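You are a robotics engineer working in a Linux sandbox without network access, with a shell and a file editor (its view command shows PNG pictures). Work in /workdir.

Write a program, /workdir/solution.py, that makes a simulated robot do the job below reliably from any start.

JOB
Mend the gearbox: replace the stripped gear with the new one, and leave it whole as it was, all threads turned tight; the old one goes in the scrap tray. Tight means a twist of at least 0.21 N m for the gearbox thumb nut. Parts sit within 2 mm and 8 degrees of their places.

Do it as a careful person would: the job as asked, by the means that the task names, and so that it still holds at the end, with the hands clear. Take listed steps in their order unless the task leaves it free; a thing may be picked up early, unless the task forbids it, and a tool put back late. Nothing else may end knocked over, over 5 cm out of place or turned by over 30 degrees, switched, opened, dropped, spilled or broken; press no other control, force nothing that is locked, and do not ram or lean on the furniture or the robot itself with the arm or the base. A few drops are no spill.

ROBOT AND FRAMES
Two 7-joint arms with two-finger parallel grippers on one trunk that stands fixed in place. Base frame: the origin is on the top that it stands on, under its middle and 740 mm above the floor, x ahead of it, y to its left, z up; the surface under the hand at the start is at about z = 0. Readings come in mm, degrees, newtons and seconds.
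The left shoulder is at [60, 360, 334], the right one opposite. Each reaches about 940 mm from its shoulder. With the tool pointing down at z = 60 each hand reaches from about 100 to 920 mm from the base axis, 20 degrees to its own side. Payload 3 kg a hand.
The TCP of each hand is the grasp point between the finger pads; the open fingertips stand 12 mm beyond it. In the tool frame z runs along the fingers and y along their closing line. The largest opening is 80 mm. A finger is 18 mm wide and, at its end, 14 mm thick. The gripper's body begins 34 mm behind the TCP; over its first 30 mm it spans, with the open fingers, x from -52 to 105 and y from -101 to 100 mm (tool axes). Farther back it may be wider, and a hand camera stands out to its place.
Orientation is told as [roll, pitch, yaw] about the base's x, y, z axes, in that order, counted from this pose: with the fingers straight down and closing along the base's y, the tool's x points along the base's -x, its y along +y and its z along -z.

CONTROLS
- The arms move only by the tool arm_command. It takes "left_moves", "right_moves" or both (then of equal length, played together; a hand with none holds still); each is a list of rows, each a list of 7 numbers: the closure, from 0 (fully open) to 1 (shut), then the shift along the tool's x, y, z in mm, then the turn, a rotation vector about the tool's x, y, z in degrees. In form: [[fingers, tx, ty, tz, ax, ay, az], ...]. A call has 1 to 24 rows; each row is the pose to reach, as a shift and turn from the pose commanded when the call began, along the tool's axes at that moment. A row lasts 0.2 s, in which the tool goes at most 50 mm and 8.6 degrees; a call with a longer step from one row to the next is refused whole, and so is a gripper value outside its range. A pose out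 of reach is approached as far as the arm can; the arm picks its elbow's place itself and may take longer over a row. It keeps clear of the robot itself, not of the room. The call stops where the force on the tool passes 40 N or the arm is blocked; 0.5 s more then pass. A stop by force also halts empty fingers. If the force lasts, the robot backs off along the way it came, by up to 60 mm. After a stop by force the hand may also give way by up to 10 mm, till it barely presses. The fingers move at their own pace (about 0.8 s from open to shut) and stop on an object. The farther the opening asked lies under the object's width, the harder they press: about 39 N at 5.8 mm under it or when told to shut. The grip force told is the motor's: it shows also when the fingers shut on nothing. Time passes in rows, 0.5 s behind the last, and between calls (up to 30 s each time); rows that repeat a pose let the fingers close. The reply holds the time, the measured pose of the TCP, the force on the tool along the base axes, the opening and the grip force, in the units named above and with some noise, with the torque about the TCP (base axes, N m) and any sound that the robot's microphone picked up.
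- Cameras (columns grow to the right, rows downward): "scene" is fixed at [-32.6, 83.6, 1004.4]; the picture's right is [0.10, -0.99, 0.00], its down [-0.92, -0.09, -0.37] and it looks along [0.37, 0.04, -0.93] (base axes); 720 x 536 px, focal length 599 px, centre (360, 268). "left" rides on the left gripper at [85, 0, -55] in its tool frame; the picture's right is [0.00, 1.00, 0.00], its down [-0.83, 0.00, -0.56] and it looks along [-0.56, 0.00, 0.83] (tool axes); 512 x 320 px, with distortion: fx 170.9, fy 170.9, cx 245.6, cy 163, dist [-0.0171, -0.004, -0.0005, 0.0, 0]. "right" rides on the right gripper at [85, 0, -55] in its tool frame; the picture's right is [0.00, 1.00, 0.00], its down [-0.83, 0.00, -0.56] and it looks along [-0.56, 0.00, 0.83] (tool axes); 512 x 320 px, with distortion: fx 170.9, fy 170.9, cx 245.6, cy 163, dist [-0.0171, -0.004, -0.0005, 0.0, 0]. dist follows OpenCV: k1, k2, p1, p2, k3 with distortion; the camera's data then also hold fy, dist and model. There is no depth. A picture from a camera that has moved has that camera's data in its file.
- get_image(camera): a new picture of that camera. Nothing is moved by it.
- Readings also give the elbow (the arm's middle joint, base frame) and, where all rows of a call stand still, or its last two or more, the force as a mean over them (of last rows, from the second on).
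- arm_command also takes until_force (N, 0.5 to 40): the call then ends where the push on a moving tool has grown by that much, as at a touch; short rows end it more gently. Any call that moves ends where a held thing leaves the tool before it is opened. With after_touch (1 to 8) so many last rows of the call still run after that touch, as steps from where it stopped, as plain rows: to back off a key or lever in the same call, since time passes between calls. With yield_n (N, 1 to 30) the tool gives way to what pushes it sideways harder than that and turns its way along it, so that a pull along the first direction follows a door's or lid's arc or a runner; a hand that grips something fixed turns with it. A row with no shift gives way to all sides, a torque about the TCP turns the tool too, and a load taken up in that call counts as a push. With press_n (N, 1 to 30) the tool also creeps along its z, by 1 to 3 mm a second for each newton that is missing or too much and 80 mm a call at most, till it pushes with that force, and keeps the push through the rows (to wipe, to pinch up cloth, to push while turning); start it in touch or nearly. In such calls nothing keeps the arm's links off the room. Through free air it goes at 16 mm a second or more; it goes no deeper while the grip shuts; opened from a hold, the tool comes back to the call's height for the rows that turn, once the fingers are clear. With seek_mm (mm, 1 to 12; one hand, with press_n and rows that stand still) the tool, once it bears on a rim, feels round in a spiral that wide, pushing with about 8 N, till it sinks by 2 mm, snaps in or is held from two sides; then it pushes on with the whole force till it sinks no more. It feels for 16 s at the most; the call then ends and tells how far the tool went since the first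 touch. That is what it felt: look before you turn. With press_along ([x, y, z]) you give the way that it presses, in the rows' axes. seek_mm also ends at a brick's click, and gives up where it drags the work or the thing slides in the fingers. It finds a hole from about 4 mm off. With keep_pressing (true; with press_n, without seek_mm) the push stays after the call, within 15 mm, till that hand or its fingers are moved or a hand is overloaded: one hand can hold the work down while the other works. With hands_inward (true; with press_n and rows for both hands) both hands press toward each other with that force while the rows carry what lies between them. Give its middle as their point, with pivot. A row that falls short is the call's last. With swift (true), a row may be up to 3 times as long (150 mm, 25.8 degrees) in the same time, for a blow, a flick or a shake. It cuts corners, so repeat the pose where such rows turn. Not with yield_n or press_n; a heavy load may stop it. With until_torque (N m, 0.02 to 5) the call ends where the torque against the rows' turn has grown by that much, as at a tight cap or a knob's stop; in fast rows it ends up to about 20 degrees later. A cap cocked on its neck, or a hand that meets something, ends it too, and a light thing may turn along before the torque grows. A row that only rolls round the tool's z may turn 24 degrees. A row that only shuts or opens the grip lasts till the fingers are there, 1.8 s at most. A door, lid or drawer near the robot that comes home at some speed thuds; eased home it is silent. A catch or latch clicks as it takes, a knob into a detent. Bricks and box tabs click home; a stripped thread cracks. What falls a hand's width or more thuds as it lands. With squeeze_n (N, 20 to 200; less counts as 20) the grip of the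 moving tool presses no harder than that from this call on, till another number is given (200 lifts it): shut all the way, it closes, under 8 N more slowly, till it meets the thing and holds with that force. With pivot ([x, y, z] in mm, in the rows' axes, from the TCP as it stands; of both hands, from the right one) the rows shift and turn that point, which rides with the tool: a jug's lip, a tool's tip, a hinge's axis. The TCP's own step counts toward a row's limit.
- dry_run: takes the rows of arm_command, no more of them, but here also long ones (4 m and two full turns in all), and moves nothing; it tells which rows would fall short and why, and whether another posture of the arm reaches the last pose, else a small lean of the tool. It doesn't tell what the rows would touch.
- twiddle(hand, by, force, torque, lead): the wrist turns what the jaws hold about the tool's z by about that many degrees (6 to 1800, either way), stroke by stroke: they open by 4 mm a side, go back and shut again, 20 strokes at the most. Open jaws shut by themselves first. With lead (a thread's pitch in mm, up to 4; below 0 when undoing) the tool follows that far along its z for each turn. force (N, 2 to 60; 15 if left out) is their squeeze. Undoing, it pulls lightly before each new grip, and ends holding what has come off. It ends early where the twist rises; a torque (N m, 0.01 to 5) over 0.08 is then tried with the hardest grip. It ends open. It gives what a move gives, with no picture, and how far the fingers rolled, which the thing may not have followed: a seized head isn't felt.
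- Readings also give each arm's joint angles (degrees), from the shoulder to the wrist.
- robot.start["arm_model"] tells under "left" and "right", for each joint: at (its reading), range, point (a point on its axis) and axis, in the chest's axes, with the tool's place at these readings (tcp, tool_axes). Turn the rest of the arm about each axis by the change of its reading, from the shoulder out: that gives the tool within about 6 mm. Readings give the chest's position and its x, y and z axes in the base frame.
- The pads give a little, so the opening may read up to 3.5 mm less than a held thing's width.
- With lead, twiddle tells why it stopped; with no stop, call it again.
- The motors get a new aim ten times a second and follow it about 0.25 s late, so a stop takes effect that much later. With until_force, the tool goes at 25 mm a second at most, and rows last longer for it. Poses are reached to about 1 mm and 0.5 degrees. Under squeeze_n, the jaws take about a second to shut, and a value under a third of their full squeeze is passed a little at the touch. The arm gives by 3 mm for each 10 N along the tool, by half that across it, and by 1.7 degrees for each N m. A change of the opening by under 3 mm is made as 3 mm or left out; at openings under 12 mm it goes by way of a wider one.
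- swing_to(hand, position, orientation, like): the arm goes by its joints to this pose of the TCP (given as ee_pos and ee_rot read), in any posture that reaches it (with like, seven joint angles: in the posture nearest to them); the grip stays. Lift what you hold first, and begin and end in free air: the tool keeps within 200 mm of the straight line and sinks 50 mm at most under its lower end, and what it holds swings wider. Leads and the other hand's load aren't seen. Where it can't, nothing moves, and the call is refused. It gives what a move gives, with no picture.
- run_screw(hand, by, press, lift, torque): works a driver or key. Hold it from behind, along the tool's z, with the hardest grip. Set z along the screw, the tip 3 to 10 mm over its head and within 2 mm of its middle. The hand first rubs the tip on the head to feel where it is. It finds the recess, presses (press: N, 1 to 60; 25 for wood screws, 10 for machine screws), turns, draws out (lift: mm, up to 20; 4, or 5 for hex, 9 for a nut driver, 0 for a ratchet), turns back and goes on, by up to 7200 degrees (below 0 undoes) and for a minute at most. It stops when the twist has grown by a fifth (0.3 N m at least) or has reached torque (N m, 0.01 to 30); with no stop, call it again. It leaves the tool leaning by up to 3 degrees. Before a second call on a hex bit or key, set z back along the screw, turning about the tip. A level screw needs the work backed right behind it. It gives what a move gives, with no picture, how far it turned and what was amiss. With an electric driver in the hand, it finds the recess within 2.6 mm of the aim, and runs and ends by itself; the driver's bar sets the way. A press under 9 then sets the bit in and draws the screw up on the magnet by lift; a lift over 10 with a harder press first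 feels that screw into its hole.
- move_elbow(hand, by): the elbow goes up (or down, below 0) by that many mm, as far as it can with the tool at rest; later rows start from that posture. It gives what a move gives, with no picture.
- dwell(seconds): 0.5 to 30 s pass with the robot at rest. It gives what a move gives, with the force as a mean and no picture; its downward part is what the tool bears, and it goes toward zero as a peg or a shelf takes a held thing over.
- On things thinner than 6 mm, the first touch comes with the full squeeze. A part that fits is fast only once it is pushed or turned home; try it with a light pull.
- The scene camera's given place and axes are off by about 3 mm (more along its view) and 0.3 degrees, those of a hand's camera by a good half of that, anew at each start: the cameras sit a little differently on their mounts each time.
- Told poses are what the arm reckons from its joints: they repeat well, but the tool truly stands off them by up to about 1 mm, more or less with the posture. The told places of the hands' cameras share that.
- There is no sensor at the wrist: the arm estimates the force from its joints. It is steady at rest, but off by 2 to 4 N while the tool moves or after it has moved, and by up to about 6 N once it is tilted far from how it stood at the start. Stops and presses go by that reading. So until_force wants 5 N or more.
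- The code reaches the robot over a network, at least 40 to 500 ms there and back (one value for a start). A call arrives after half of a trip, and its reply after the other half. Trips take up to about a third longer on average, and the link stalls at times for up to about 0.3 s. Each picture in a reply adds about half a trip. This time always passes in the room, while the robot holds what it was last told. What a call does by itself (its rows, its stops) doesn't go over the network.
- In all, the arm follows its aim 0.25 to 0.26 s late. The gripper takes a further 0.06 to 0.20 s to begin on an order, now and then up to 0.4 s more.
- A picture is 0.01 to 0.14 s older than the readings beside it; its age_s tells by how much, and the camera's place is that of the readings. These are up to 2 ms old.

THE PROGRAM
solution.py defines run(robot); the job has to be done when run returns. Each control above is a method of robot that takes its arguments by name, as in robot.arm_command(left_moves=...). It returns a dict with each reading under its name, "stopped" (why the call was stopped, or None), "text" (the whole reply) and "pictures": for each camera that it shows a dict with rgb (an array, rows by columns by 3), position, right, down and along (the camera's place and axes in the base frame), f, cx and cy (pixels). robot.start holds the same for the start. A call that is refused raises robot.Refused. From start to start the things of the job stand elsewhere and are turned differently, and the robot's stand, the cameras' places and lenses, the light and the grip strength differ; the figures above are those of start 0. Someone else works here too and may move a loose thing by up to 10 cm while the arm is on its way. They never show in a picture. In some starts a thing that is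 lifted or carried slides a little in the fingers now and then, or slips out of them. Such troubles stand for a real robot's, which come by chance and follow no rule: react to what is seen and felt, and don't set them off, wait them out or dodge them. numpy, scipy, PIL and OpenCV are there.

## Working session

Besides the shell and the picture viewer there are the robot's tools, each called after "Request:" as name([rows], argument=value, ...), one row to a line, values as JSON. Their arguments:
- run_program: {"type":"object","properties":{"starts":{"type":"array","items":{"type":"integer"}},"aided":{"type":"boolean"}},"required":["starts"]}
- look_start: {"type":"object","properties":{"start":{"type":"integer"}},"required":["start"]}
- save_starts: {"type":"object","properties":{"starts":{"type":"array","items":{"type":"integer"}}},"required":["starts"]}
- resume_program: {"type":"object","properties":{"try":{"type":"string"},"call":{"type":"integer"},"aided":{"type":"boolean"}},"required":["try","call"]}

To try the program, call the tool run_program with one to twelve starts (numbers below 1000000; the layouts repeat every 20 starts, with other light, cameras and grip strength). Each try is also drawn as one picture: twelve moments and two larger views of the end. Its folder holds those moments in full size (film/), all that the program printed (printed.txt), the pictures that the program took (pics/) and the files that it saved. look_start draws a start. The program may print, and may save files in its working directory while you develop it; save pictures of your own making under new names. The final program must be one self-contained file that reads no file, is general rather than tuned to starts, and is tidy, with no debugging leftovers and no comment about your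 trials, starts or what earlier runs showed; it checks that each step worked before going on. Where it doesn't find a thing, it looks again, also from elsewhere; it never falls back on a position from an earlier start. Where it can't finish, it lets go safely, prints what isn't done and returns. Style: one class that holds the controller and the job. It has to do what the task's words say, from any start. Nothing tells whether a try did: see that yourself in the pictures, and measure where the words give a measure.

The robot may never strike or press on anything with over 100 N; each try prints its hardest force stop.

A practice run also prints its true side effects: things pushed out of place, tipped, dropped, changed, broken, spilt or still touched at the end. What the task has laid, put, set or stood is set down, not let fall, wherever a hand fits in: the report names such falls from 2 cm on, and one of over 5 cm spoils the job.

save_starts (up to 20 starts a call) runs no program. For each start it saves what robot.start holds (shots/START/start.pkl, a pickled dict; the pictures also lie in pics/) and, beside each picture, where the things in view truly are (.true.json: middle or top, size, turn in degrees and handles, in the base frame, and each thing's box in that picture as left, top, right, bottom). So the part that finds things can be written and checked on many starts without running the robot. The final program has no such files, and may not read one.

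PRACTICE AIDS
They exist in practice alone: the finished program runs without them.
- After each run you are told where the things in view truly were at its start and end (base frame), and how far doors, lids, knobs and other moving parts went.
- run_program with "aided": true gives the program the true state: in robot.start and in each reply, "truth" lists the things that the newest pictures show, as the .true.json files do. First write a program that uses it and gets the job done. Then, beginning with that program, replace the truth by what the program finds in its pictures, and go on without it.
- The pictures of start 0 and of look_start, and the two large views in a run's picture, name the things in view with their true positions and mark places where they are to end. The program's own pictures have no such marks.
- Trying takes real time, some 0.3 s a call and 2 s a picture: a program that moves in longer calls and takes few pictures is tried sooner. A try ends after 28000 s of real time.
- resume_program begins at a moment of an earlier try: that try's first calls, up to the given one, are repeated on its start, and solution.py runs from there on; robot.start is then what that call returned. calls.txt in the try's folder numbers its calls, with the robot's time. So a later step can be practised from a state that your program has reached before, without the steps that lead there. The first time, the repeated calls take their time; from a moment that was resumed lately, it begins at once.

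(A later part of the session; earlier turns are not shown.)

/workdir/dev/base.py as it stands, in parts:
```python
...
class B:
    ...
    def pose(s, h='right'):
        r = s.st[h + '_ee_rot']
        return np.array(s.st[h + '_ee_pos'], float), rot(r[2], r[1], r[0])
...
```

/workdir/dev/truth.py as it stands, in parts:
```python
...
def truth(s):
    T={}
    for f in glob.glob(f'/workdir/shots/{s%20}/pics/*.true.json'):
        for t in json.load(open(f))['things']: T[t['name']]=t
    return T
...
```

View /tmp/c.png

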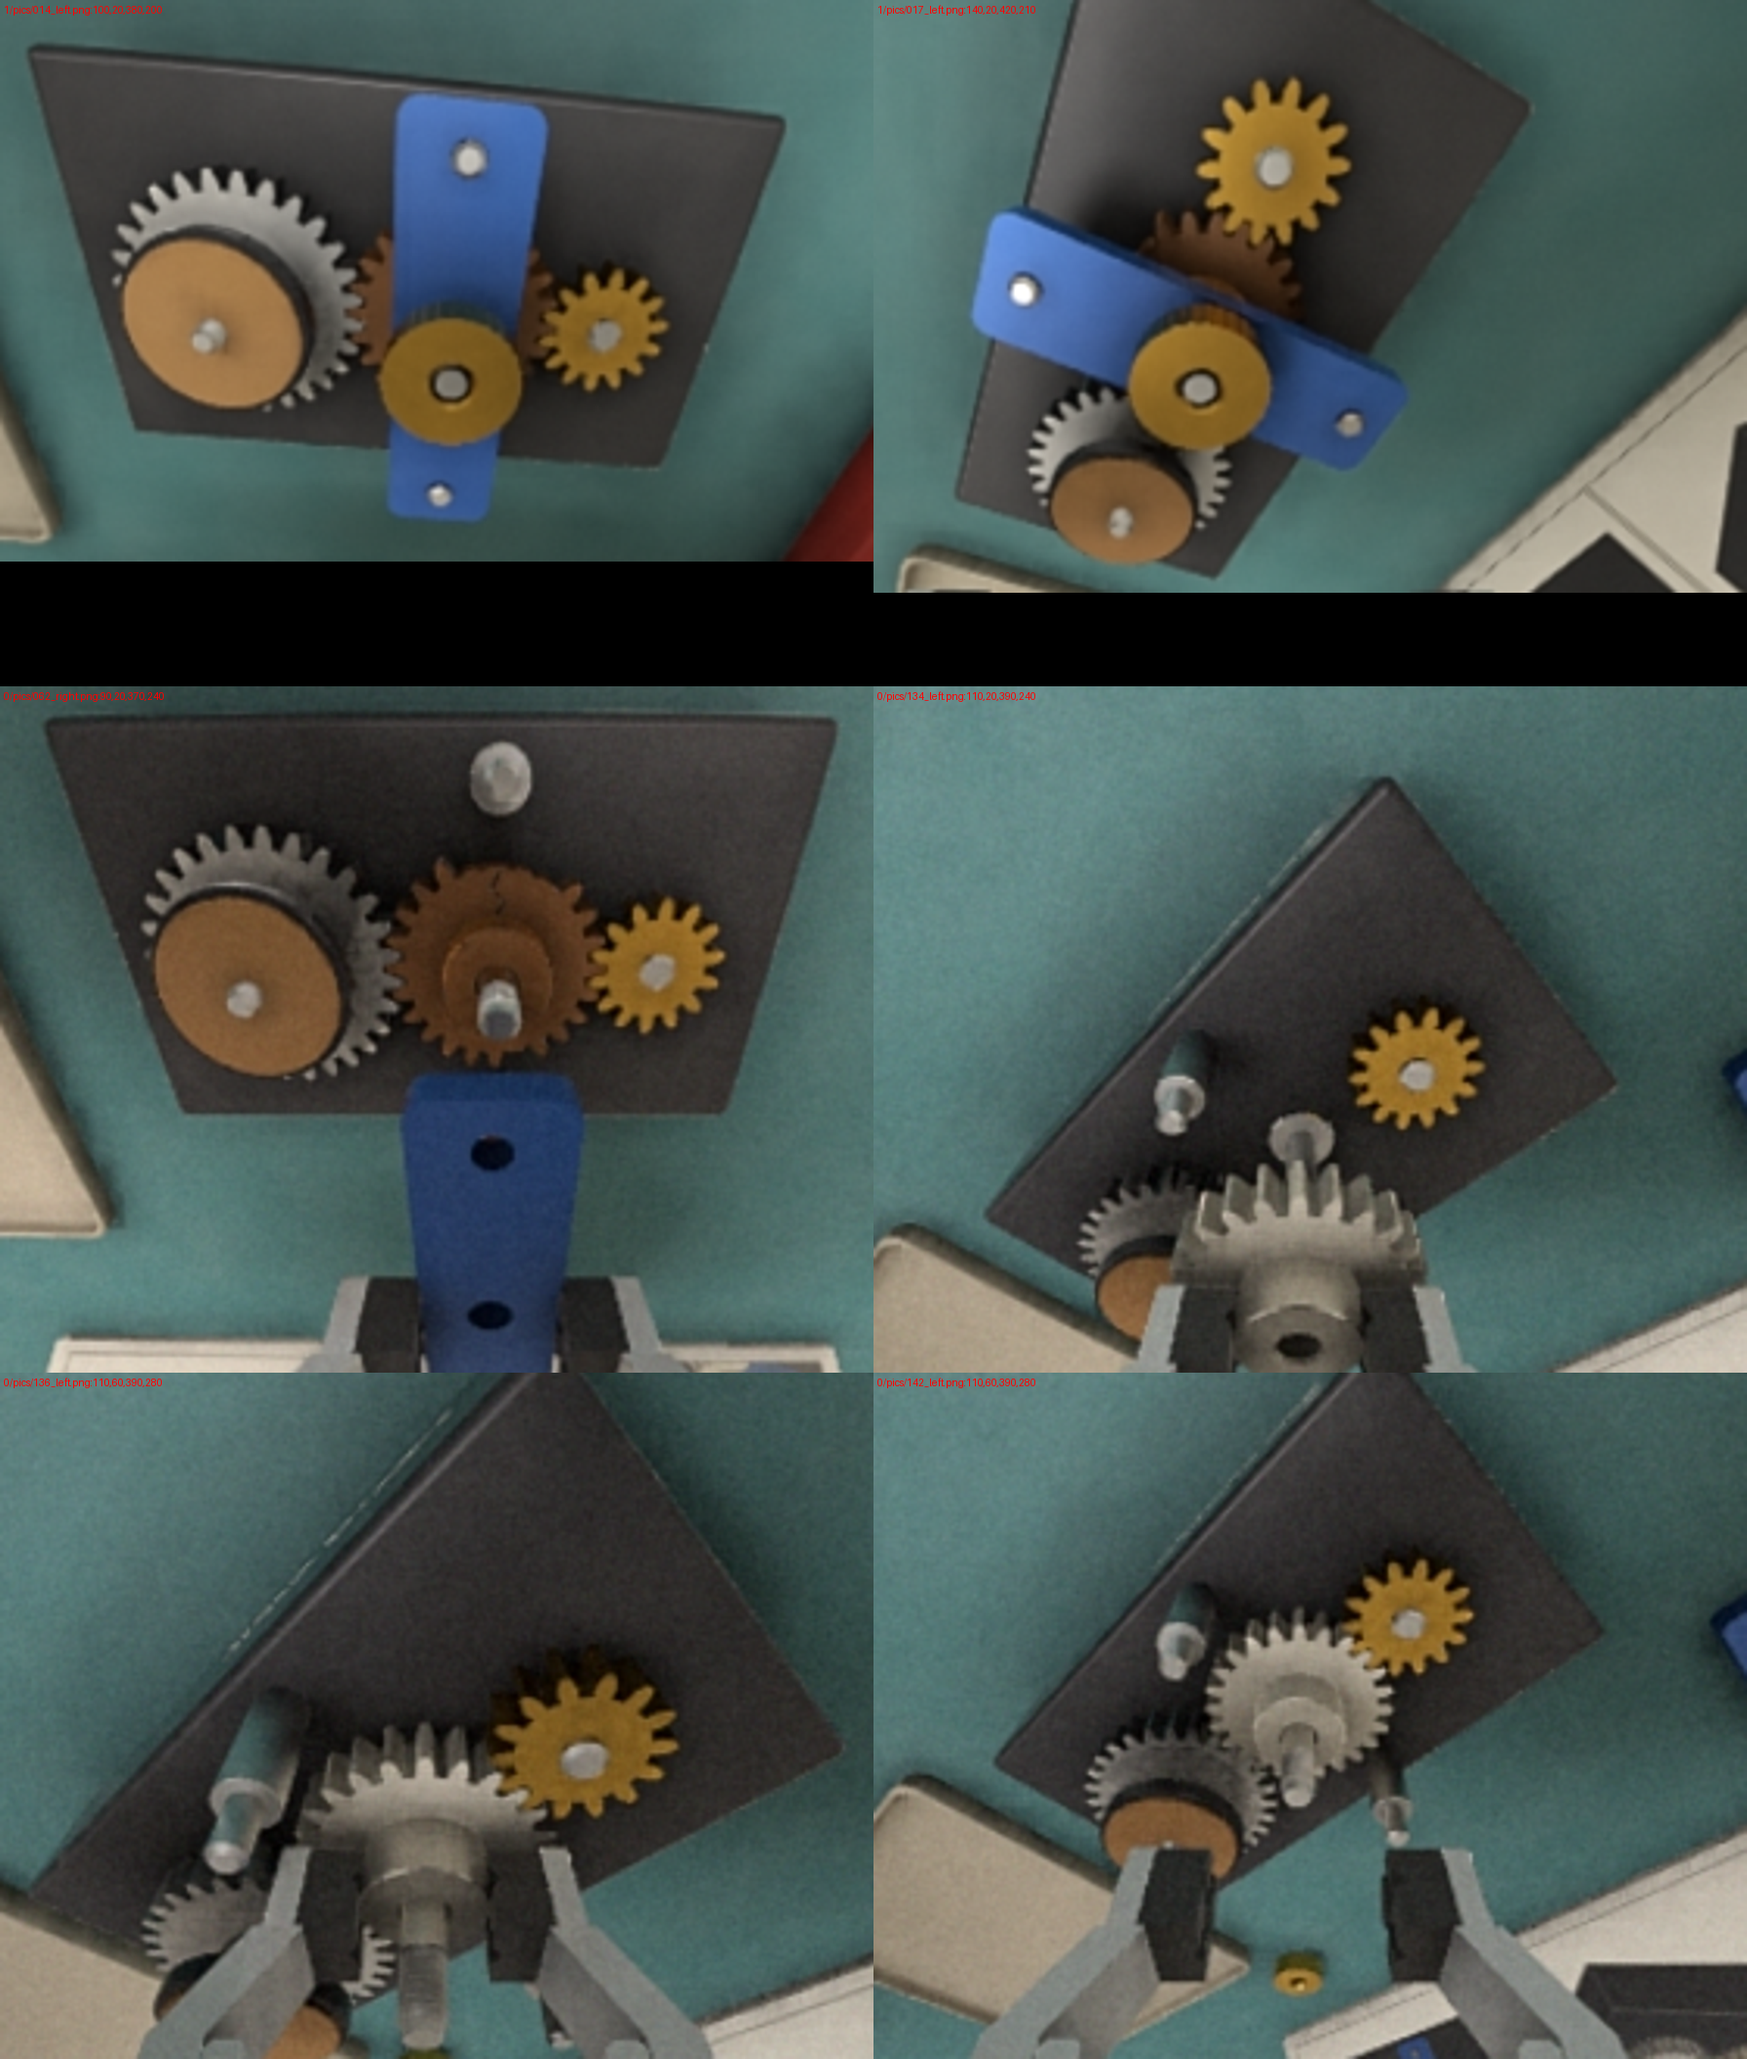

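```bash
mkdir -p /workdir/dev && cd /workdir && cat > dev/vis.py <<'E'
import cv2
import numpy as np
from collections import namedtuple
from scipy.ndimage import map_coordinates
from scipy.spatial.transform import Rotation

# An upright block with rounded corners (a disc where the rounding takes all of it), in its part's frame.
# edges: "all" are traced in pictures, only its "outline", only those of a "hole", or "none".
Solid = namedtuple("Solid", "x y half_x half_y corner bottom top edges")
Pose = namedtuple("Pose", "p R")


def disc(x, y, radius, bottom, top, edges):
    return Solid(x, y, radius, radius, radius, bottom, top, edges)


def turn(vector):
    return Rotation.from_rotvec(vector, degrees=True).as_matrix()


def flat(x, y, z, yaw=0.0):
    return Pose(np.array([x, y, z], float), turn([0, 0, yaw]))


def heading(R):
    return np.degrees(np.arctan2(R[1, 0], R[0, 0]))


def wrap(angle, period=360.0):
    return (angle + period / 2) % period - period / 2


def outside(solid, xy):
    """Signed distance of points from a solid's outline."""
    q = np.abs(xy - [solid.x, solid.y]) - [solid.half_x, solid.half_y] + solid.corner
    return np.linalg.norm(np.maximum(q, 0), axis=-1) + np.minimum(q.max(-1), 0) - solid.corner


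def outline(solid, spacing=1.5):
    """Points along a solid's outline, with their outward normals."""
    points, normals = [], []
    inner = np.array([solid.half_x, solid.half_y]) - solid.corner
    corners = inner * np.array([[1, 1], [-1, 1], [-1, -1], [1, -1]])
    count = max(2, int(np.pi / 2 * solid.corner / spacing))
    for k in range(4):
        for angle in np.pi / 2 * (k + (np.arange(count) + 0.5) / count):
            normals.append([np.cos(angle), np.sin(angle)])
            points.append(corners[k])
        side = corners[(k + 1) % 4] - corners[k]
        steps = int(np.linalg.norm(side) / spacing / 2)
        for share in (np.arange(steps) + 0.5) / max(steps, 1):
            normals.append([np.cos(np.pi / 2 * (k + 1)), np.sin(np.pi / 2 * (k + 1))])
            points.append(corners[k] + share * side)
    normals = np.array(normals)
    return np.array(points) + solid.corner * normals + [solid.x, solid.y], normals


def camera(view, mount):
    """Place and axes (rows: right, down, along) of a picture's camera, corrected by its mounting error."""
    axes = np.array([view["right"], view["down"], view["along"]], float)
    u, _, vt = np.linalg.svd(axes)
    axes = u @ vt
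    return np.asarray(view["position"], float) + mount[:3] @ axes, turn(mount[3:]).T @ axes


def project(view, mount, points):
    place, axes = camera(view, mount)
    local = (points - place) @ axes.T
    depth = np.maximum(local[..., 2], 1.0)
    x, y = np.clip(local[..., 0] / depth, -2.2, 2.2), np.clip(local[..., 1] / depth, -2.2, 2.2)
    k1, k2, p1, p2, k3 = view.get("dist", np.zeros(5))
    r2 = np.minimum(x * x + y * y, 4.5)
    radial = 1 + r2 * (k1 + r2 * (k2 + r2 * k3))
    u = x * radial + 2 * p1 * x * y + p2 * (r2 + 2 * x * x)
    v = y * radial + p1 * (r2 + 2 * y * y) + 2 * p2 * x * y
    return np.stack([view["f"] * u + view["cx"], view.get("fy", view["f"]) * v + view["cy"]], -1)


def sample(image, pixels):
    """Bilinear values of an image at pixel positions of any shape."""
    flat_pixels = pixels.reshape(-1, 2)
    planes = image.reshape(*image.shape[:2], -1)
    values = [map_coordinates(planes[..., c], flat_pixels[:, ::-1].T, order=1, mode="nearest") for c in range(planes.shape[2])]
    return np.stack(values, -1).reshape(*pixels.shape[:-1], *image.shape[2:])


def in_sight(view, pixels):
    return (pixels[..., 0] > 4) & (pixels[..., 0] < view["rgb"].shape[1] - 5) & (pixels[..., 1] > 4) & (sample(view["hand"], pixels) < 0.5) & (pixels[..., 1] < view["rgb"].shape[0] - 5)


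def hidden(solids, points, eye):
    """Which points (in the part's frame) are covered by the part's own solids, as seen from eye."""
    covered = np.zeros(len(points), bool)
    for solid in solids:
        if solid.edges == "hole":
            continue
        low = np.maximum(solid.bottom, points[:, 2])
        for share in np.linspace(0, 1, 7):
            z = low + share * (solid.top - low)
            at = points + (eye - points) * ((z - points[:, 2]) / (eye[2] - points[:, 2]))[:, None]
            covered |= (solid.top > points[:, 2] + 0.5) & (outside(solid, at[:, :2]) < solid.margin if False else outside(solid, at[:, :2]) < 1.0) & (solid.top > points[:, 2] + 0.5)
    return covered


def traced(solids, eye):
    """The model's visible edge points and their tangents, in the part's frame."""
    points, tangents, owner = [], [], []
    for i, solid in enumerate(solids):
        if solid.edges == "none":
            continue
        xy, normal = outline(solid)
        facing = ((eye[:2] - xy) * normal).sum(1) / np.maximum(eye[2] - solid.top, 1) * (solid.top - solid.bottom)
        top = facing < 0 if solid.edges == "outline" else (facing < 0.3) | (facing > 2.5) | (solid.edges == "hole")
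        others = solids[:i] + solids[i + 1:]
        for z, keep in ((solid.top, top), (solid.bottom, (facing > 2.5) & (solid.edges == "all") & False)):
            p = np.column_stack([xy[keep], np.full(keep.sum(), z)])
            seen = ~hidden(others, p, eye)
            points.append(p[seen])
            tangents.append(np.column_stack([-normal[keep, 1], normal[keep, 0], np.zeros(keep.sum())])[seen])
            owner.append(np.full(seen.sum(), i))
    return np.concatenate(points), np.concatenate(tangents), np.concatenate(owner)


def nearest_edges(view, pixels, normals, reach):
    """Offset along each normal to the clearest edge nearby, and that edge's contrast."""
    steps = np.arange(-reach - 1.5, reach + 1.51, 0.5)
    tangents = normals[:, ::-1] * [1, -1]
    line = pixels[:, None] + steps[None, :, None] * normals[:, None]
    profile = sum(sample(view["lab"], line + side * tangents[:, None]) for side in (-0.8, 0, 0.8)) / 3
    slope = np.linalg.norm(profile[:, 4:] - profile[:, :-4], axis=2)
    steps = steps[2:-2]
    peaks = (slope[:, 1:-1] >= slope[:, :-2]) & (slope[:, 1:-1] >= slope[:, 2:])
    merit = peaks * np.sqrt(slope[:, 1:-1]) * np.exp(-0.5 * (steps[1:-1] / reach) ** 2)
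    best = merit.argmax(1) + 1
    rows = np.arange(len(best))
    a, b, c = slope[rows, best - 1], slope[rows, best], slope[rows, best + 1]
    offset = steps[best] + 0.25 * (a - c) / np.minimum(a - 2 * b + c, -1e-6)
    return offset, b * (merit.max(1) > 0)


def fit(views, solids, pose, slack, mount, mount_slack=None, reaches=(6, 4, 3, 2, 2), debug=None):
    """Refine a part's pose (and the camera's mounting error) until its edges lie on those in the pictures.

    slack: how far the pose may be off along and about the part's own axes. Returns the pose, the
    mounting error and, for each solid, the share of its edge points that were found in place."""
    spread = np.concatenate([slack, np.full(6, 1e-4) if mount_slack is None else mount_slack]).clip(1e-4)
    x = np.zeros(12)

    def posed(x):
        return Pose(pose.p + pose.R @ x[:3], pose.R @ turn(x[3:6]))

    def pixels_at(view, x, points):
        p, R = posed(x)
        return project(view, mount + x[6:], points @ R.T + p)

    for reach in reaches:
        slopes, gaps, weights, owners = [], [], [], []
        for view in views:
            p, R = posed(x)
            points, tangents, owner = traced(solids, (camera(view, mount + x[6:])[0] - p) @ R)
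            keep = in_sight(view, pixels_at(view, x, points))
            points, tangents = points[keep], tangents[keep]
            pixels = pixels_at(view, x, points)
            along = pixels_at(view, x, points + 0.1 * tangents) - pixels
            normals = along[:, ::-1] * [-1, 1] / np.linalg.norm(along, axis=1, keepdims=True).clip(1e-9)
            gap, contrast = nearest_edges(view, pixels, normals, reach)
            slopes.append(np.column_stack([((pixels_at(view, x + 0.01 * d, points) - pixels) * normals).sum(1) / 0.01 for d in np.eye(12)]))
            gaps.append(gap)
            weights.append(np.clip((contrast - 2.0) / 6.0, 0, 1))
            owners.append(owner[keep])
            if debug is not None: debug.append((view, pixels, normals, gap, contrast, owner[keep]))
        slopes, gaps, weights, owners = map(np.concatenate, (slopes, gaps, weights, owners))
        step = np.zeros(12)
        for scale in reach * np.array([1, 0.7, 0.5, 0.35, 0.25, 0.25]):
            w = weights / (1 + ((gaps - slopes @ step) / scale) ** 2) ** 2
            step = np.linalg.solve(slopes.T @ (w[:, None] * slopes) + np.diag(spread ** -2.0), slopes.T @ (w * gaps) - x / spread ** 2)
        x = x + step
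    good = (np.abs(gaps - slopes @ step) < 1.0) & (weights > 0.1)
    return posed(x), mount + x[6:], np.array([good[owners == i].sum() / max((owners == i).sum(), 8) for i in range(len(solids))])


def prepared(picture, opening=80.0):
    """A picture with its Lab colours and a mask of what the hand itself covers."""
    view = dict(picture)
    rgb = cv2.GaussianBlur(view["rgb"].astype(np.float32) / 255, (0, 0), 0.6)
    view["lab"] = cv2.cvtColor(rgb, cv2.COLOR_RGB2Lab)
    view["hand"] = np.zeros(rgb.shape[:2], np.float32)
    view["hand"][205:] = 1
    return view
E
cat > dev/io.py <<'E'
E
rm dev/io.py
cat > dev/ld.py <<'E'
import json, glob, numpy as np, cv2
from PIL import Image
def raw(f):
    d=json.load(open(f[:-4]+'.json')); d['rgb']=np.array(Image.open(f).convert('RGB')); d['file']=f
    for k in ('position','right','down','along','dist'):
        if k in d: d[k]=np.array(d[k],float)
    return d
def draw(dbg, out, sc=3, cols=2):
    ims=[]
    for view,px,n,gap,con,own in dbg:
        if not len(px): continue
        x0,y0=np.maximum(px.min(0)-12,0).astype(int); x1,y1=(px.max(0)+12).astype(int)
        im=cv2.resize(view['rgb'][y0:y1,x0:x1],None,fx=sc,fy=sc,interpolation=cv2.INTER_CUBIC).copy()
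        for p,nn,g,c in zip(px,n,gap,con):
            a=((p-[x0,y0]+.5)*sc-.5); b=a+nn*g*sc
            col=(0,255,0) if abs(g)<1 and c>2.6 else (255,0,255)
            cv2.line(im,tuple(np.round(a).astype(int)),tuple(np.round(b).astype(int)),col,1)
        ims.append(im)
    mont(ims,out,cols)
def mont(ims,out,cols):
    w=max(i.shape[1] for i in ims); h=max(i.shape[0] for i in ims)
    M=np.zeros((h*((len(ims)+cols-1)//cols),w*cols,3),np.uint8)
    for k,i in enumerate(ims): M[k//cols*h:k//cols*h+i.shape[0],k%cols*w:k%cols*w+i.shape[1]]=i
    Image.fromarray(M).save(out)
E
cat > dev/t1.py <<'E'
import sys; sys.path.insert(0,'/workdir/dev')
from vis import *; from ld import *; from truth import truth
np.set_printoptions(precision=2,suppress=True,linewidth=200)
def model(q):
    return [Solid(q[0],0,q[1],q[2],2,0,q[3],'outline'), disc(q[4],0,q[5],q[6]-4,q[6],'all'), disc(-52,0,30,40,52,'none'), disc(38,0,16,40,52,'none'),
      Solid(0,0,q[7],q[8],q[11],62,q[9],'all'), disc(0,0,q[10],70,84,'all'),disc(0,0,26,40,52,'none')]
q0=np.array([-12,85,50,36,-52,21,66,13,47,70,14,5.])
sets={}
for s in (1,2,3,4,8,9,11,12,13,16,17,18):
    fs=sorted(glob.glob(f'/workdir/runs/011_start{s}/pics/0[0-9][0-9]_[lr]*.png'))[2:]
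    vs=[prepared(raw(f)) for f in fs]
    c=truth(s)['gearbox thumb nut']
    sets[s]=([v for v in vs if 165<v['position'][2]<180 and np.linalg.norm(v['position'][:2]-c['centre'][:2])<60][:3],flat(*c['centre'][:2],0,c['yaw']+180))
if __name__=='__main__':
  for s,(vs,P) in sets.items():
    dbg=[]
    Q,m,g=fit(vs,model(q0),P,[5,5,0,0,0,3],np.zeros(6),np.array([1.5,1.5,1.5,.2,.2,.2]),debug=dbg)
    print(s,len(vs),vs[0]['file'][-9:],Q.p-P.p,'%.2f'%(heading(Q.R)-heading(P.R)),m,g)
    if s==1: draw(dbg[-3:],'/tmp/d.png')
E
python dev/t1.py
```

```text
1 3 _left.png [-0.59  0.21 -0.  ] -0.37 [ 0.64  0.03 -1.86 -0.25 -0.07 -0.07] [0.96 0.59 0.   0.   0.9  0.97 0.  ]
2 3 _left.png [-0.05 -0.15 -0.  ] -0.13 [-0.65 -0.22 -1.94 -0.1   0.17  0.13] [0.96 0.6  0.   0.   0.93 0.91 0.  ]
3 3 right.png [-1.43  0.78  0.  ] -0.63 [ 0.63 -1.19  2.54 -0.18 -0.17 -0.13] [0.99 0.7  0.   0.   0.88 0.95 0.  ]
4 3 _left.png [ 0.47  0.11 -0.  ] -0.02 [ 1.09 -0.54 -1.65 -0.1   0.04  0.01] [0.92 0.63 0.   0.   0.74 0.97 0.  ]
8 3 right.png [ 1.11 -2.25  0.  ] -0.37 [-1.44 -1.14  2.21 -0.26 -0.06 -0.01] [0.99 0.66 0.   0.   0.9  0.97 0.  ]
9 3 right.png [ 0.51 -0.97 -0.  ] -0.55 [ 0.85 -0.59 -1.97 -0.05  0.02 -0.  ] [0.99 0.7  0.   0.   0.86 0.97 0.  ]
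11 3 right.png [-0.39  0.65  0.  ] -0.24 [ 2.66  1.31  1.31 -0.1   0.1   0.01] [0.96 0.69 0.   0.   0.84 0.94 0.  ]
12 3 _left.png [-0.81 -0.2  -0.  ] 0.04 [ 0.65  0.2  -0.84 -0.21  0.07  0.04] [0.95 0.67 0.   0.   0.81 0.97 0.  ]
13 3 _left.png [-0.08 -0.49  0.  ] 0.04 [-1.76 -2.34 -1.09 -0.3   0.14  0.12] [0.97 0.62 0.   0.   0.87 0.97 0.  ]
16 3 right.png [-1.2  -0.19 -0.  ] -0.04 [ 1.5   0.62 -0.52 -0.16 -0.04 -0.08] [0.96 0.66 0.   0.   0.9  0.97 0.  ]
17 3 right.png [-1.13  0.04  0.  ] 0.23 [-0.28 -1.03 -0.13 -0.29 -0.16 -0.1 ] [0.9  0.76 0.   0.   0.83 0.92 0.  ]
18 3 right.png [-1.29  0.88  0.  ] 0.03 [ 0.75  1.72  1.9  -0.19 -0.07 -0.06] [0.98 0.64 0.   0.   0.91 0.97 0.  ]
```

View /tmp/d.png

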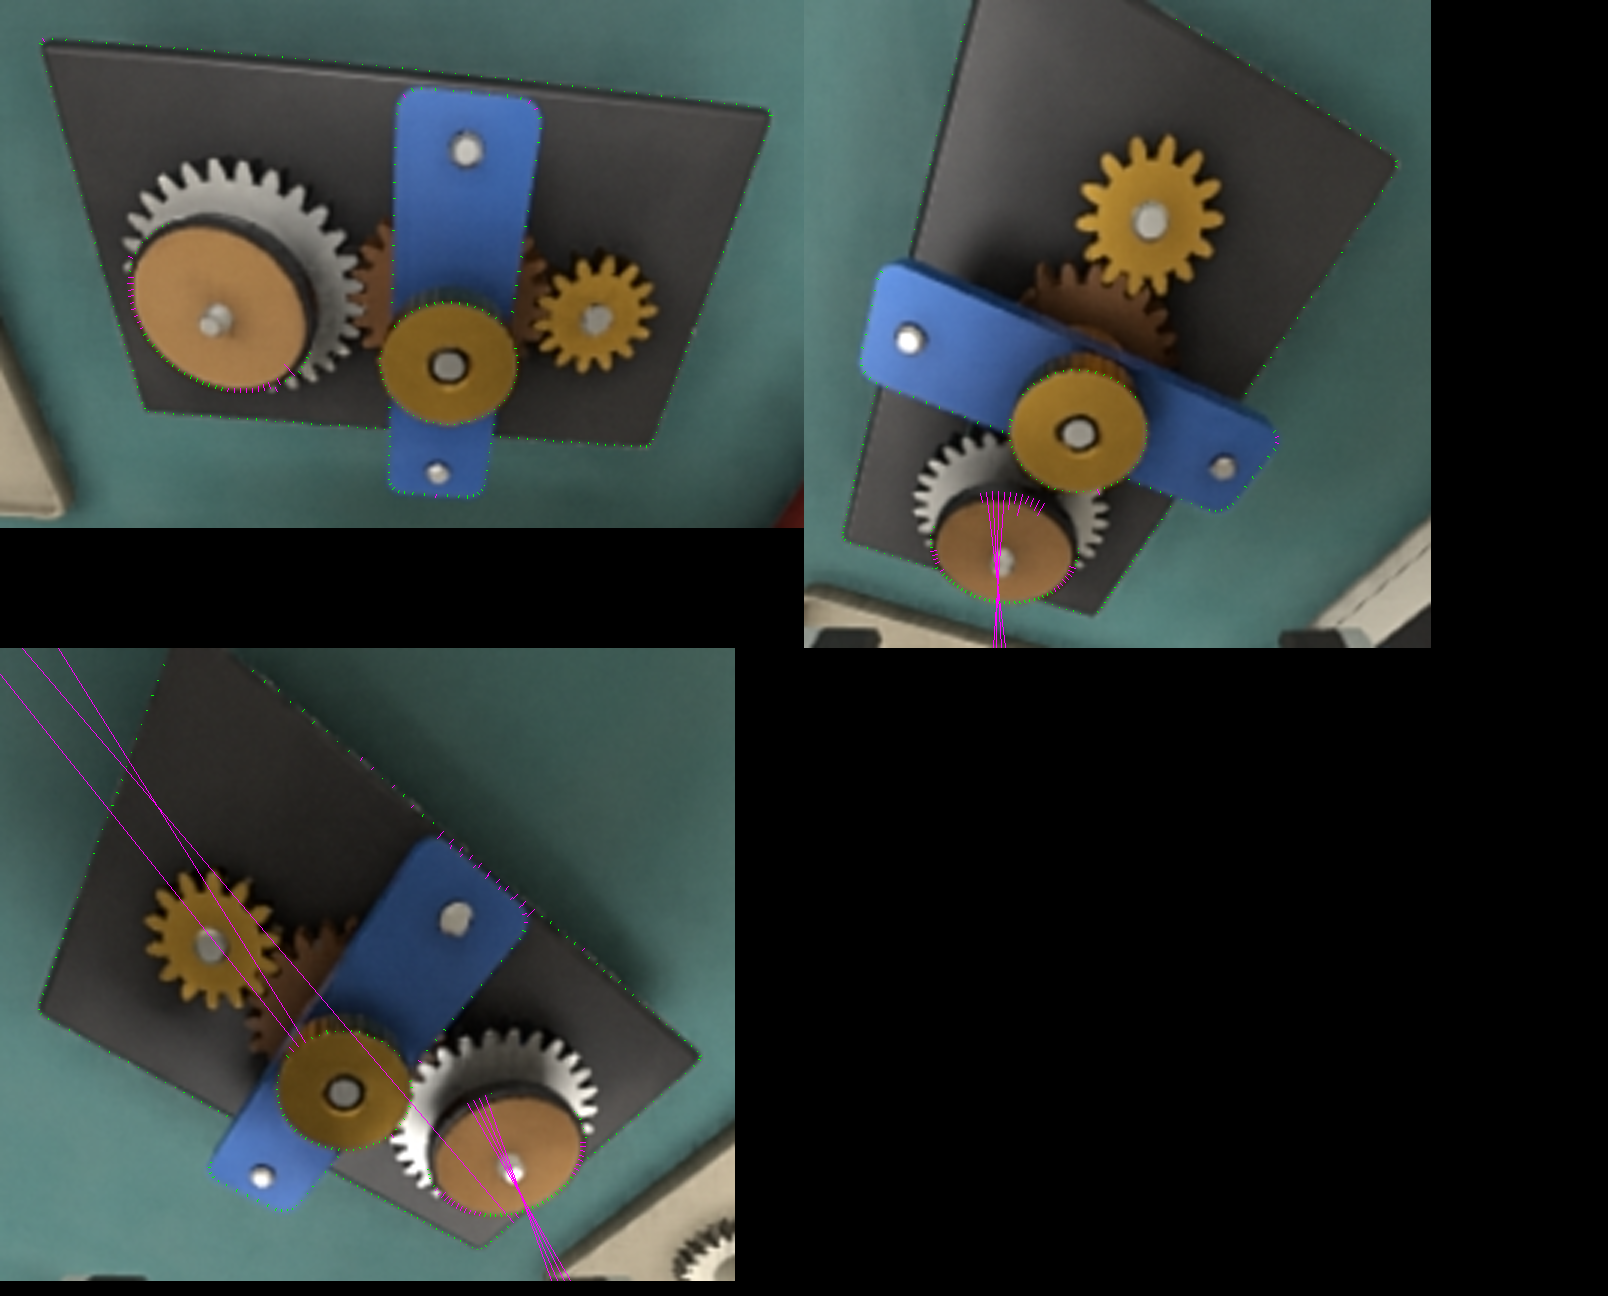

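```bash
cd /workdir && python - <<'E'
import re
s=open('dev/vis.py').read()
s=s.replace("    offset = steps[best] + 0.25 * (a - c) / np.minimum(a - 2 * b + c, -1e-6)\n","    offset = steps[best] + np.clip(0.25 * (a - c) / np.minimum(a - 2 * b + c, -1e-6), -0.5, 0.5)\n")
open('dev/vis.py','w').write(s)
E
cat > dev/t2.py <<'E'
from t1 import *
from scipy.optimize import least_squares
q=q0.copy(); q[5]=20
st={s:(P,np.zeros(6)) for s,(vs,P) in sets.items()}
for it in range(3):
    obs=[]
    for s,(vs,P) in sets.items():
        dbg=[]
        Q,m,g=fit(vs,model(q),st[s][0],[5,5,0,0,0,3],np.zeros(6),np.array([1.5,1.5,1.5,.3,.3,.3]),debug=dbg)
        st[s]=(Q,m)
        if it==2: print(s,Q.p-P.p,'%.2f'%(heading(Q.R)-heading(P.R)),m,g, 'rms %.2f'%np.median(np.abs(np.concatenate([d[3] for d in dbg[-3:]]))))
        for v,px,n,gap,con,own in dbg[-3:]:
            k=(con>3)&(np.abs(gap)<1.5); obs.append((s,v,(px+n*gap[:,None])[k],own[k]))
    keys=list(sets)
    # back-project measured edge pixels on each solid's top plane, residual = signed distance
    rays=[]
    for s,v,px,own in obs:
        K=np.array([[v['f'],0,v['cx']],[0,v['fy'],v['cy']],[0,0,1]])
        u=cv2.undistortPoints(px[:,None],K,v['dist'])[:,0]; rays.append(np.column_stack([u,np.ones(len(u))]))
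    def res(x):
        M=model(x[:12]); r=[]
        for (s,v,px,own),ray in zip(obs,rays):
            y=x[12+9*keys.index(s):][:9]; P=flat(y[0],y[1],0,y[2]); pl,ax=camera(v,y[3:]); e=(pl-P.p)@P.R; d=ray@ax@P.R
            for i in np.unique(own):
                dd=d[own==i]; p=e+dd*((M[i].top-e[2])/dd[:,2])[:,None]; r.append(outside(M[i],p[:,:2]))
        for k in range(len(keys)): r.append(x[12+9*k+3:][:6]/[1.5,1.5,1.5,.3,.3,.3]*.5)
        return np.concatenate(r)
    x0=np.concatenate([q]+[[*st[s][0].p[:2],heading(st[s][0].R),*st[s][1]] for s in keys])
    so=least_squares(res,x0,loss='soft_l1',f_scale=.3,max_nfev=6); q=so.x[:12]; print(q)
E
cd dev; time python t2.py
```

```text
[-10.56  73.35  43.07  42.49 -44.65  17.13  68.96  11.41  40.85  72.1   12.     3.87]
[ -9.33  64.95  38.15  47.3  -39.39  15.1   70.97  10.13  36.24  73.45  10.63   3.67]
1 [-1.6   0.03  0.  ] -0.44 [-1.39 -2.35  2.32  0.34 -0.03  0.04] [0.29 0.22 0.   0.   0.26 0.29 0.  ] rms 1.05
2 [ 0.34 -0.03  0.  ] -0.10 [-0.21 -2.85 22.73 -0.24  0.15  0.1 ] [0.98 0.83 0.   0.   0.99 0.98 0.  ] rms 0.26
3 [-1.12 -0.5   0.  ] -0.85 [-1.43 -3.19  2.83  0.32 -0.04  0.03] [0.31 0.17 0.   0.   0.37 0.19 0.  ] rms 0.96
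4 [-0.44  1.25  0.  ] -0.11 [-1.14 -2.27  0.87  0.44 -0.02  0.03] [0.29 0.19 0.   0.   0.48 0.23 0.  ] rms 0.79
8 [ 0.75 -2.37  0.  ] -0.39 [ 0.73 -2.5   4.2   0.32 -0.   -0.03] [0.33 0.18 0.   0.   0.28 0.31 0.  ] rms 0.78
9 [ 1.14 -0.87  0.  ] -0.46 [-0.31 -2.24  9.22  0.61 -0.18 -0.1 ] [0.42 0.18 0.   0.   0.21 0.32 0.  ] rms 0.86
11 [0.52 2.17 0.  ] -0.70 [-0.97 -1.36  6.17  0.2  -0.06 -0.01] [0.47 0.2  0.   0.   0.24 0.14 0.  ] rms 0.91
12 [-1.74  1.02  0.  ] -0.03 [-0.54 -1.9   1.31  0.37  0.09  0.08] [0.29 0.17 0.   0.   0.45 0.19 0.  ] rms 1.06
13 [ 1.5  -2.31  0.  ] 0.25 [2.25 0.87 1.78 0.   0.19 0.03] [0.03 0.2  0.   0.   0.42 0.23 0.  ] rms 1.01
16 [-1.63  0.8   0.  ] -0.19 [ 0.53 -1.58  2.97  0.18 -0.01 -0.03] [0.31 0.2  0.   0.   0.31 0.28 0.  ] rms 1.00
17 [-0.54  0.99  0.  ] 0.22 [ 0.2  -2.48  4.    0.3  -0.07 -0.06] [0.38 0.17 0.   0.   0.33 0.28 0.  ] rms 0.84
18 [-1.12 -0.47  0.  ] -0.18 [-0.72 -1.21  3.2   0.12  0.04  0.05] [0.31 0.21 0.   0.   0.33 0.23 0.  ] rms 0.86
[ -8.3   57.06  33.73  52.21 -34.44  13.09  73.25   8.88  31.93  74.56   9.5    2.62]
real	0m15.056s
user	0m17.088s
sys	0m0.207s
```

```bash
cd /workdir/dev && sed -i 's|r.append(outside(M\[i\],p\[:,:2\]))|r.append(outside(M[i],p[:,:2])*120/(e[2]-M[i].top))|; s|M=model(x\[:12\]); r=\[\]|M=model(x[:12]); r=[(x[[1,9,10,8]]-q0[[1,9,10,8]])*np.array([1,1,1,0])*5]|' t2.py && python t2.py
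```

```text
[-12.22  85.05  49.94  35.73 -51.71  19.87  66.48  13.24  47.37  70.15  13.89   4.86]
[-12.21  84.98  49.91  35.83 -51.44  19.77  66.91  13.24  47.39  70.15  13.89   4.82]
1 [-0.5   0.32 -0.  ] -0.34 [ 0.81 -0.22 -1.62 -0.34 -0.1  -0.11] [0.97 0.76 0.   0.   0.97 0.96 0.  ] rms 0.19
2 [ 0.11  0.01 -0.  ] -0.08 [-0.4  -0.61 -1.88 -0.2   0.13  0.1 ] [0.96 0.83 0.   0.   0.98 0.97 0.  ] rms 0.23
3 [-1.45  0.85  0.  ] -0.63 [ 0.77 -1.3   2.65 -0.19 -0.2  -0.16] [1.   0.81 0.   0.   0.99 0.95 0.  ] rms 0.19
4 [ 0.5   0.29 -0.  ] 0.01 [ 1.11 -0.93 -1.32 -0.18  0.04 -0.01] [0.91 0.79 0.   0.   0.97 0.97 0.  ] rms 0.28
8 [ 1.11 -2.13  0.  ] -0.38 [-1.38 -1.33  2.31 -0.31 -0.08 -0.  ] [0.99 0.85 0.   0.   0.99 0.98 0.  ] rms 0.19
9 [ 0.54 -0.87 -0.  ] -0.47 [ 1.01 -0.56 -1.75 -0.01 -0.02 -0.03] [1.   0.85 0.   0.   0.99 0.97 0.  ] rms 0.19
11 [-0.39  0.79  0.  ] -0.13 [ 2.69  1.24  1.44 -0.1   0.12 -0.04] [0.97 0.82 0.   0.   0.97 0.95 0.  ] rms 0.22
12 [-0.72 -0.19 -0.  ] 0.04 [ 0.8  -0.15 -0.37 -0.29  0.04  0.  ] [0.97 0.8  0.   0.   0.98 0.97 0.  ] rms 0.23
13 [-0.01 -0.44  0.  ] 0.08 [-1.78 -2.35 -0.91 -0.27  0.14  0.14] [0.97 0.84 0.   0.   0.95 0.96 0.  ] rms 0.22
16 [-1.24 -0.17 -0.  ] 0.09 [ 1.38  0.45 -0.55 -0.16  0.01 -0.15] [0.98 0.78 0.   0.   0.97 0.99 0.  ] rms 0.21
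17 [-1.28  0.06  0.  ] 0.17 [-0.33 -1.44 -0.1  -0.41 -0.13 -0.02] [0.96 0.76 0.   0.   0.98 0.96 0.  ] rms 0.29
18 [-1.33  0.91  0.  ] 0.04 [ 0.78  1.56  1.9  -0.21 -0.07 -0.08] [1.   0.85 0.   0.   0.99 0.99 0.  ] rms 0.17
[-12.21  84.98  49.91  35.85 -51.38  19.74  67.05  13.24  47.39  70.15  13.89   4.82]
```

```bash
cd /workdir/dev && cat > t3.py <<'E'
from t1 import *
q=np.array([-12,85,50,36,-52,20,66,13.2,47.3,70,13.9,5.])
vs=[prepared(raw(f)) for f in sorted(glob.glob('/workdir/runs/002_start0/pics/0*_right.png'))[1:]]
P=flat(255,62,0,90)
for v in vs: print(v['file'][-13:],v['position'],'yaw %.0f'%np.degrees(np.arctan2(v['right'][1],v['right'][0])-np.pi/2))
near=[v for v in vs if np.linalg.norm(v['position'][:2]-[255,62])<130 and v['position'][2]<260]
Q,m,g=fit(near,model(q),P,[5,5,0,0,0,3],np.zeros(6),np.array([1.5,1.5,1.5,.3,.3,.3]));print(Q.p,heading(Q.R),m)
for v in near:
    for name,M in (('all',model(q)),('bare',model(q)[:4]+[s._replace(edges='none') for s in model(q)[4:]])):
        Q1,_,g=fit([v],M,P,[5,5,0,0,0,3],m);print(v['file'][-13:],name,Q1.p[:2],'%.2f'%heading(Q1.R),end=' | ')
    print()
for s,(vs,P) in sets.items():
    Q,m,g=fit(vs,model(q),P,[5,5,0,0,0,3],np.zeros(6),np.array([1.5,1.5,1.5,.3,.3,.3]))
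    M=model(q)[:4]+[s._replace(edges='none') for s in model(q)[4:]]
    Q2,m2,g=fit(vs,M,P,[5,5,0,0,0,3],np.zeros(6),np.array([1.5,1.5,1.5,.3,.3,.3]))
    print(s,*[np.r_[(Q1:=fit([v],M,P,[5,5,0,0,0,3],m)[0]).p[:2]-Q.p[:2],heading(Q1.R)-heading(Q.R)] for v in vs],'barecal',(Q2.p-Q.p)[:2],(m2-m)[:3])
E
python t3.py
```

```text
003_right.png [230.5 -37.5 355.7] yaw -0
005_right.png [254.8  13.5 341.3] yaw 0
008_right.png [171.2  64.  235.8] yaw -0
010_right.png [170.8  62.7 185.7] yaw -0
012_right.png [170.8  63.2 160.2] yaw -0
014_right.png [221.   62.5 161.6] yaw -0
017_right.png [195.9   3.  160.3] yaw 45
019_right.png [255.3 -21.7 160.9] yaw -270
022_right.png [196.6 124.2 161. ] yaw -46
024_right.png [255.5 148.1 161.3] yaw -90
027_right.png [ 169.9 -118.8  200.6] yaw -11
029_right.png [ 171.1 -124.   192.1] yaw -10
032_right.png [ 216.1 -165.2  106.4] yaw -0
034_right.png [ 238.6 -173.4  105.8] yaw -0
[255.87  62.85   0.  ] 89.82799184823742 [-1.18 -0.48  0.44 -0.37  0.28  0.01]
008_right.png all [255.84  62.77] 89.77 | 008_right.png bare [255.13  62.72] 90.00 | 
010_right.png all [256.16  62.63] 89.74 | 010_right.png bare [255.91  62.65] 89.88 | 
012_right.png all [256.48  62.93] 89.91 | 012_right.png bare [256.57  62.95] 90.01 | 
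014_right.png all [255.75  62.87] 89.86 | 014_right.png bare [255.81  62.83] 89.86 | 
017_right.png all [255.97  62.9 ] 89.69 | 017_right.png bare [255.7  62.9] 89.80 | 
019_right.png all [256.27  62.88] 89.83 | 019_right.png bare [255.49  62.81] 89.99 | 
022_right.png all [256.18  62.87] 90.09 | 022_right.png bare [256.09  62.95] 90.03 | 
024_right.png all [256.04  62.81] 89.89 | 024_right.png bare [256.08  62.7 ] 89.94 | 
1 [-0.05  0.07  0.07] [-0.08 -0.01 -0.03] [-0.19  0.03 -0.02] barecal [-0.12  0.05] [ 0.26  0.22 -0.07]
2 [-0.37  0.03  0.1 ] [-0.2   0.04  0.01] [-0.26 -0.11  0.08] barecal [-0.27 -0.06] [ 0.33  0.07 -0.06]
3 [-0.03 -0.05  0.09] [-0.23 -0.98 -0.26] [-0.09 -0.03 -0.06] barecal [-0.08 -0.5 ] [-0.81  1.22  0.02]
4 [-0.1  -0.    0.05] [-0.1  -0.22 -0.07] [-0.03 -0.23  0.04] barecal [-0.2  -0.13] [-0.11  0.11 -0.29]
8 [-0.06 -0.18  0.01] [-0.4  -0.16 -0.51] [-0.2 -0.1 -0. ] barecal [-0.17 -0.12] [-0.59 -0.44 -0.39]
9 [-0.08 -0.19  0.08] [-0.58 -1.19 -0.02] [-0.02 -0.12 -0.19] barecal [-0.13 -0.58] [-0.12  1.8   0.74]
11 [ 0.02 -0.11  0.08] [-0.42 -1.07 -0.24] [-0.07 -0.15 -0.09] barecal [ 0.1  -0.47] [-1.87  0.28 -0.22]
12 [-0.03  0.11  0.05] [-0.21 -0.03  0.04] [-0.05 -0.07 -0.02] barecal [-0.12  0.03] [ 0.54  0.18 -0.19]
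13 [-0.66 -0.58 -0.11] [-0.13  0.04  0.04] [-0.18 -0.18 -0.01] barecal [-0.18 -0.25] [ 0.9   1.45 -0.06]
16 [-0.24 -0.09  0.09] [-0.19  0.46 -0.09] [ 0.12  0.   -0.06] barecal [ 0.26 -0.21] [-1.26  1.41  0.36]
17 [-0.4  -0.75 -0.01] [-0.27 -0.56 -0.15] [ 0.04 -0.57 -0.04] barecal [-0.33 -0.57] [-0.13  1.03 -0.19]
18 [-0.07  0.01  0.05] [ 0.03  0.15 -0.3 ] [-0.15  0.05  0.06] barecal [-0.05  0.08] [-0.   -0.6  -0.32]
```

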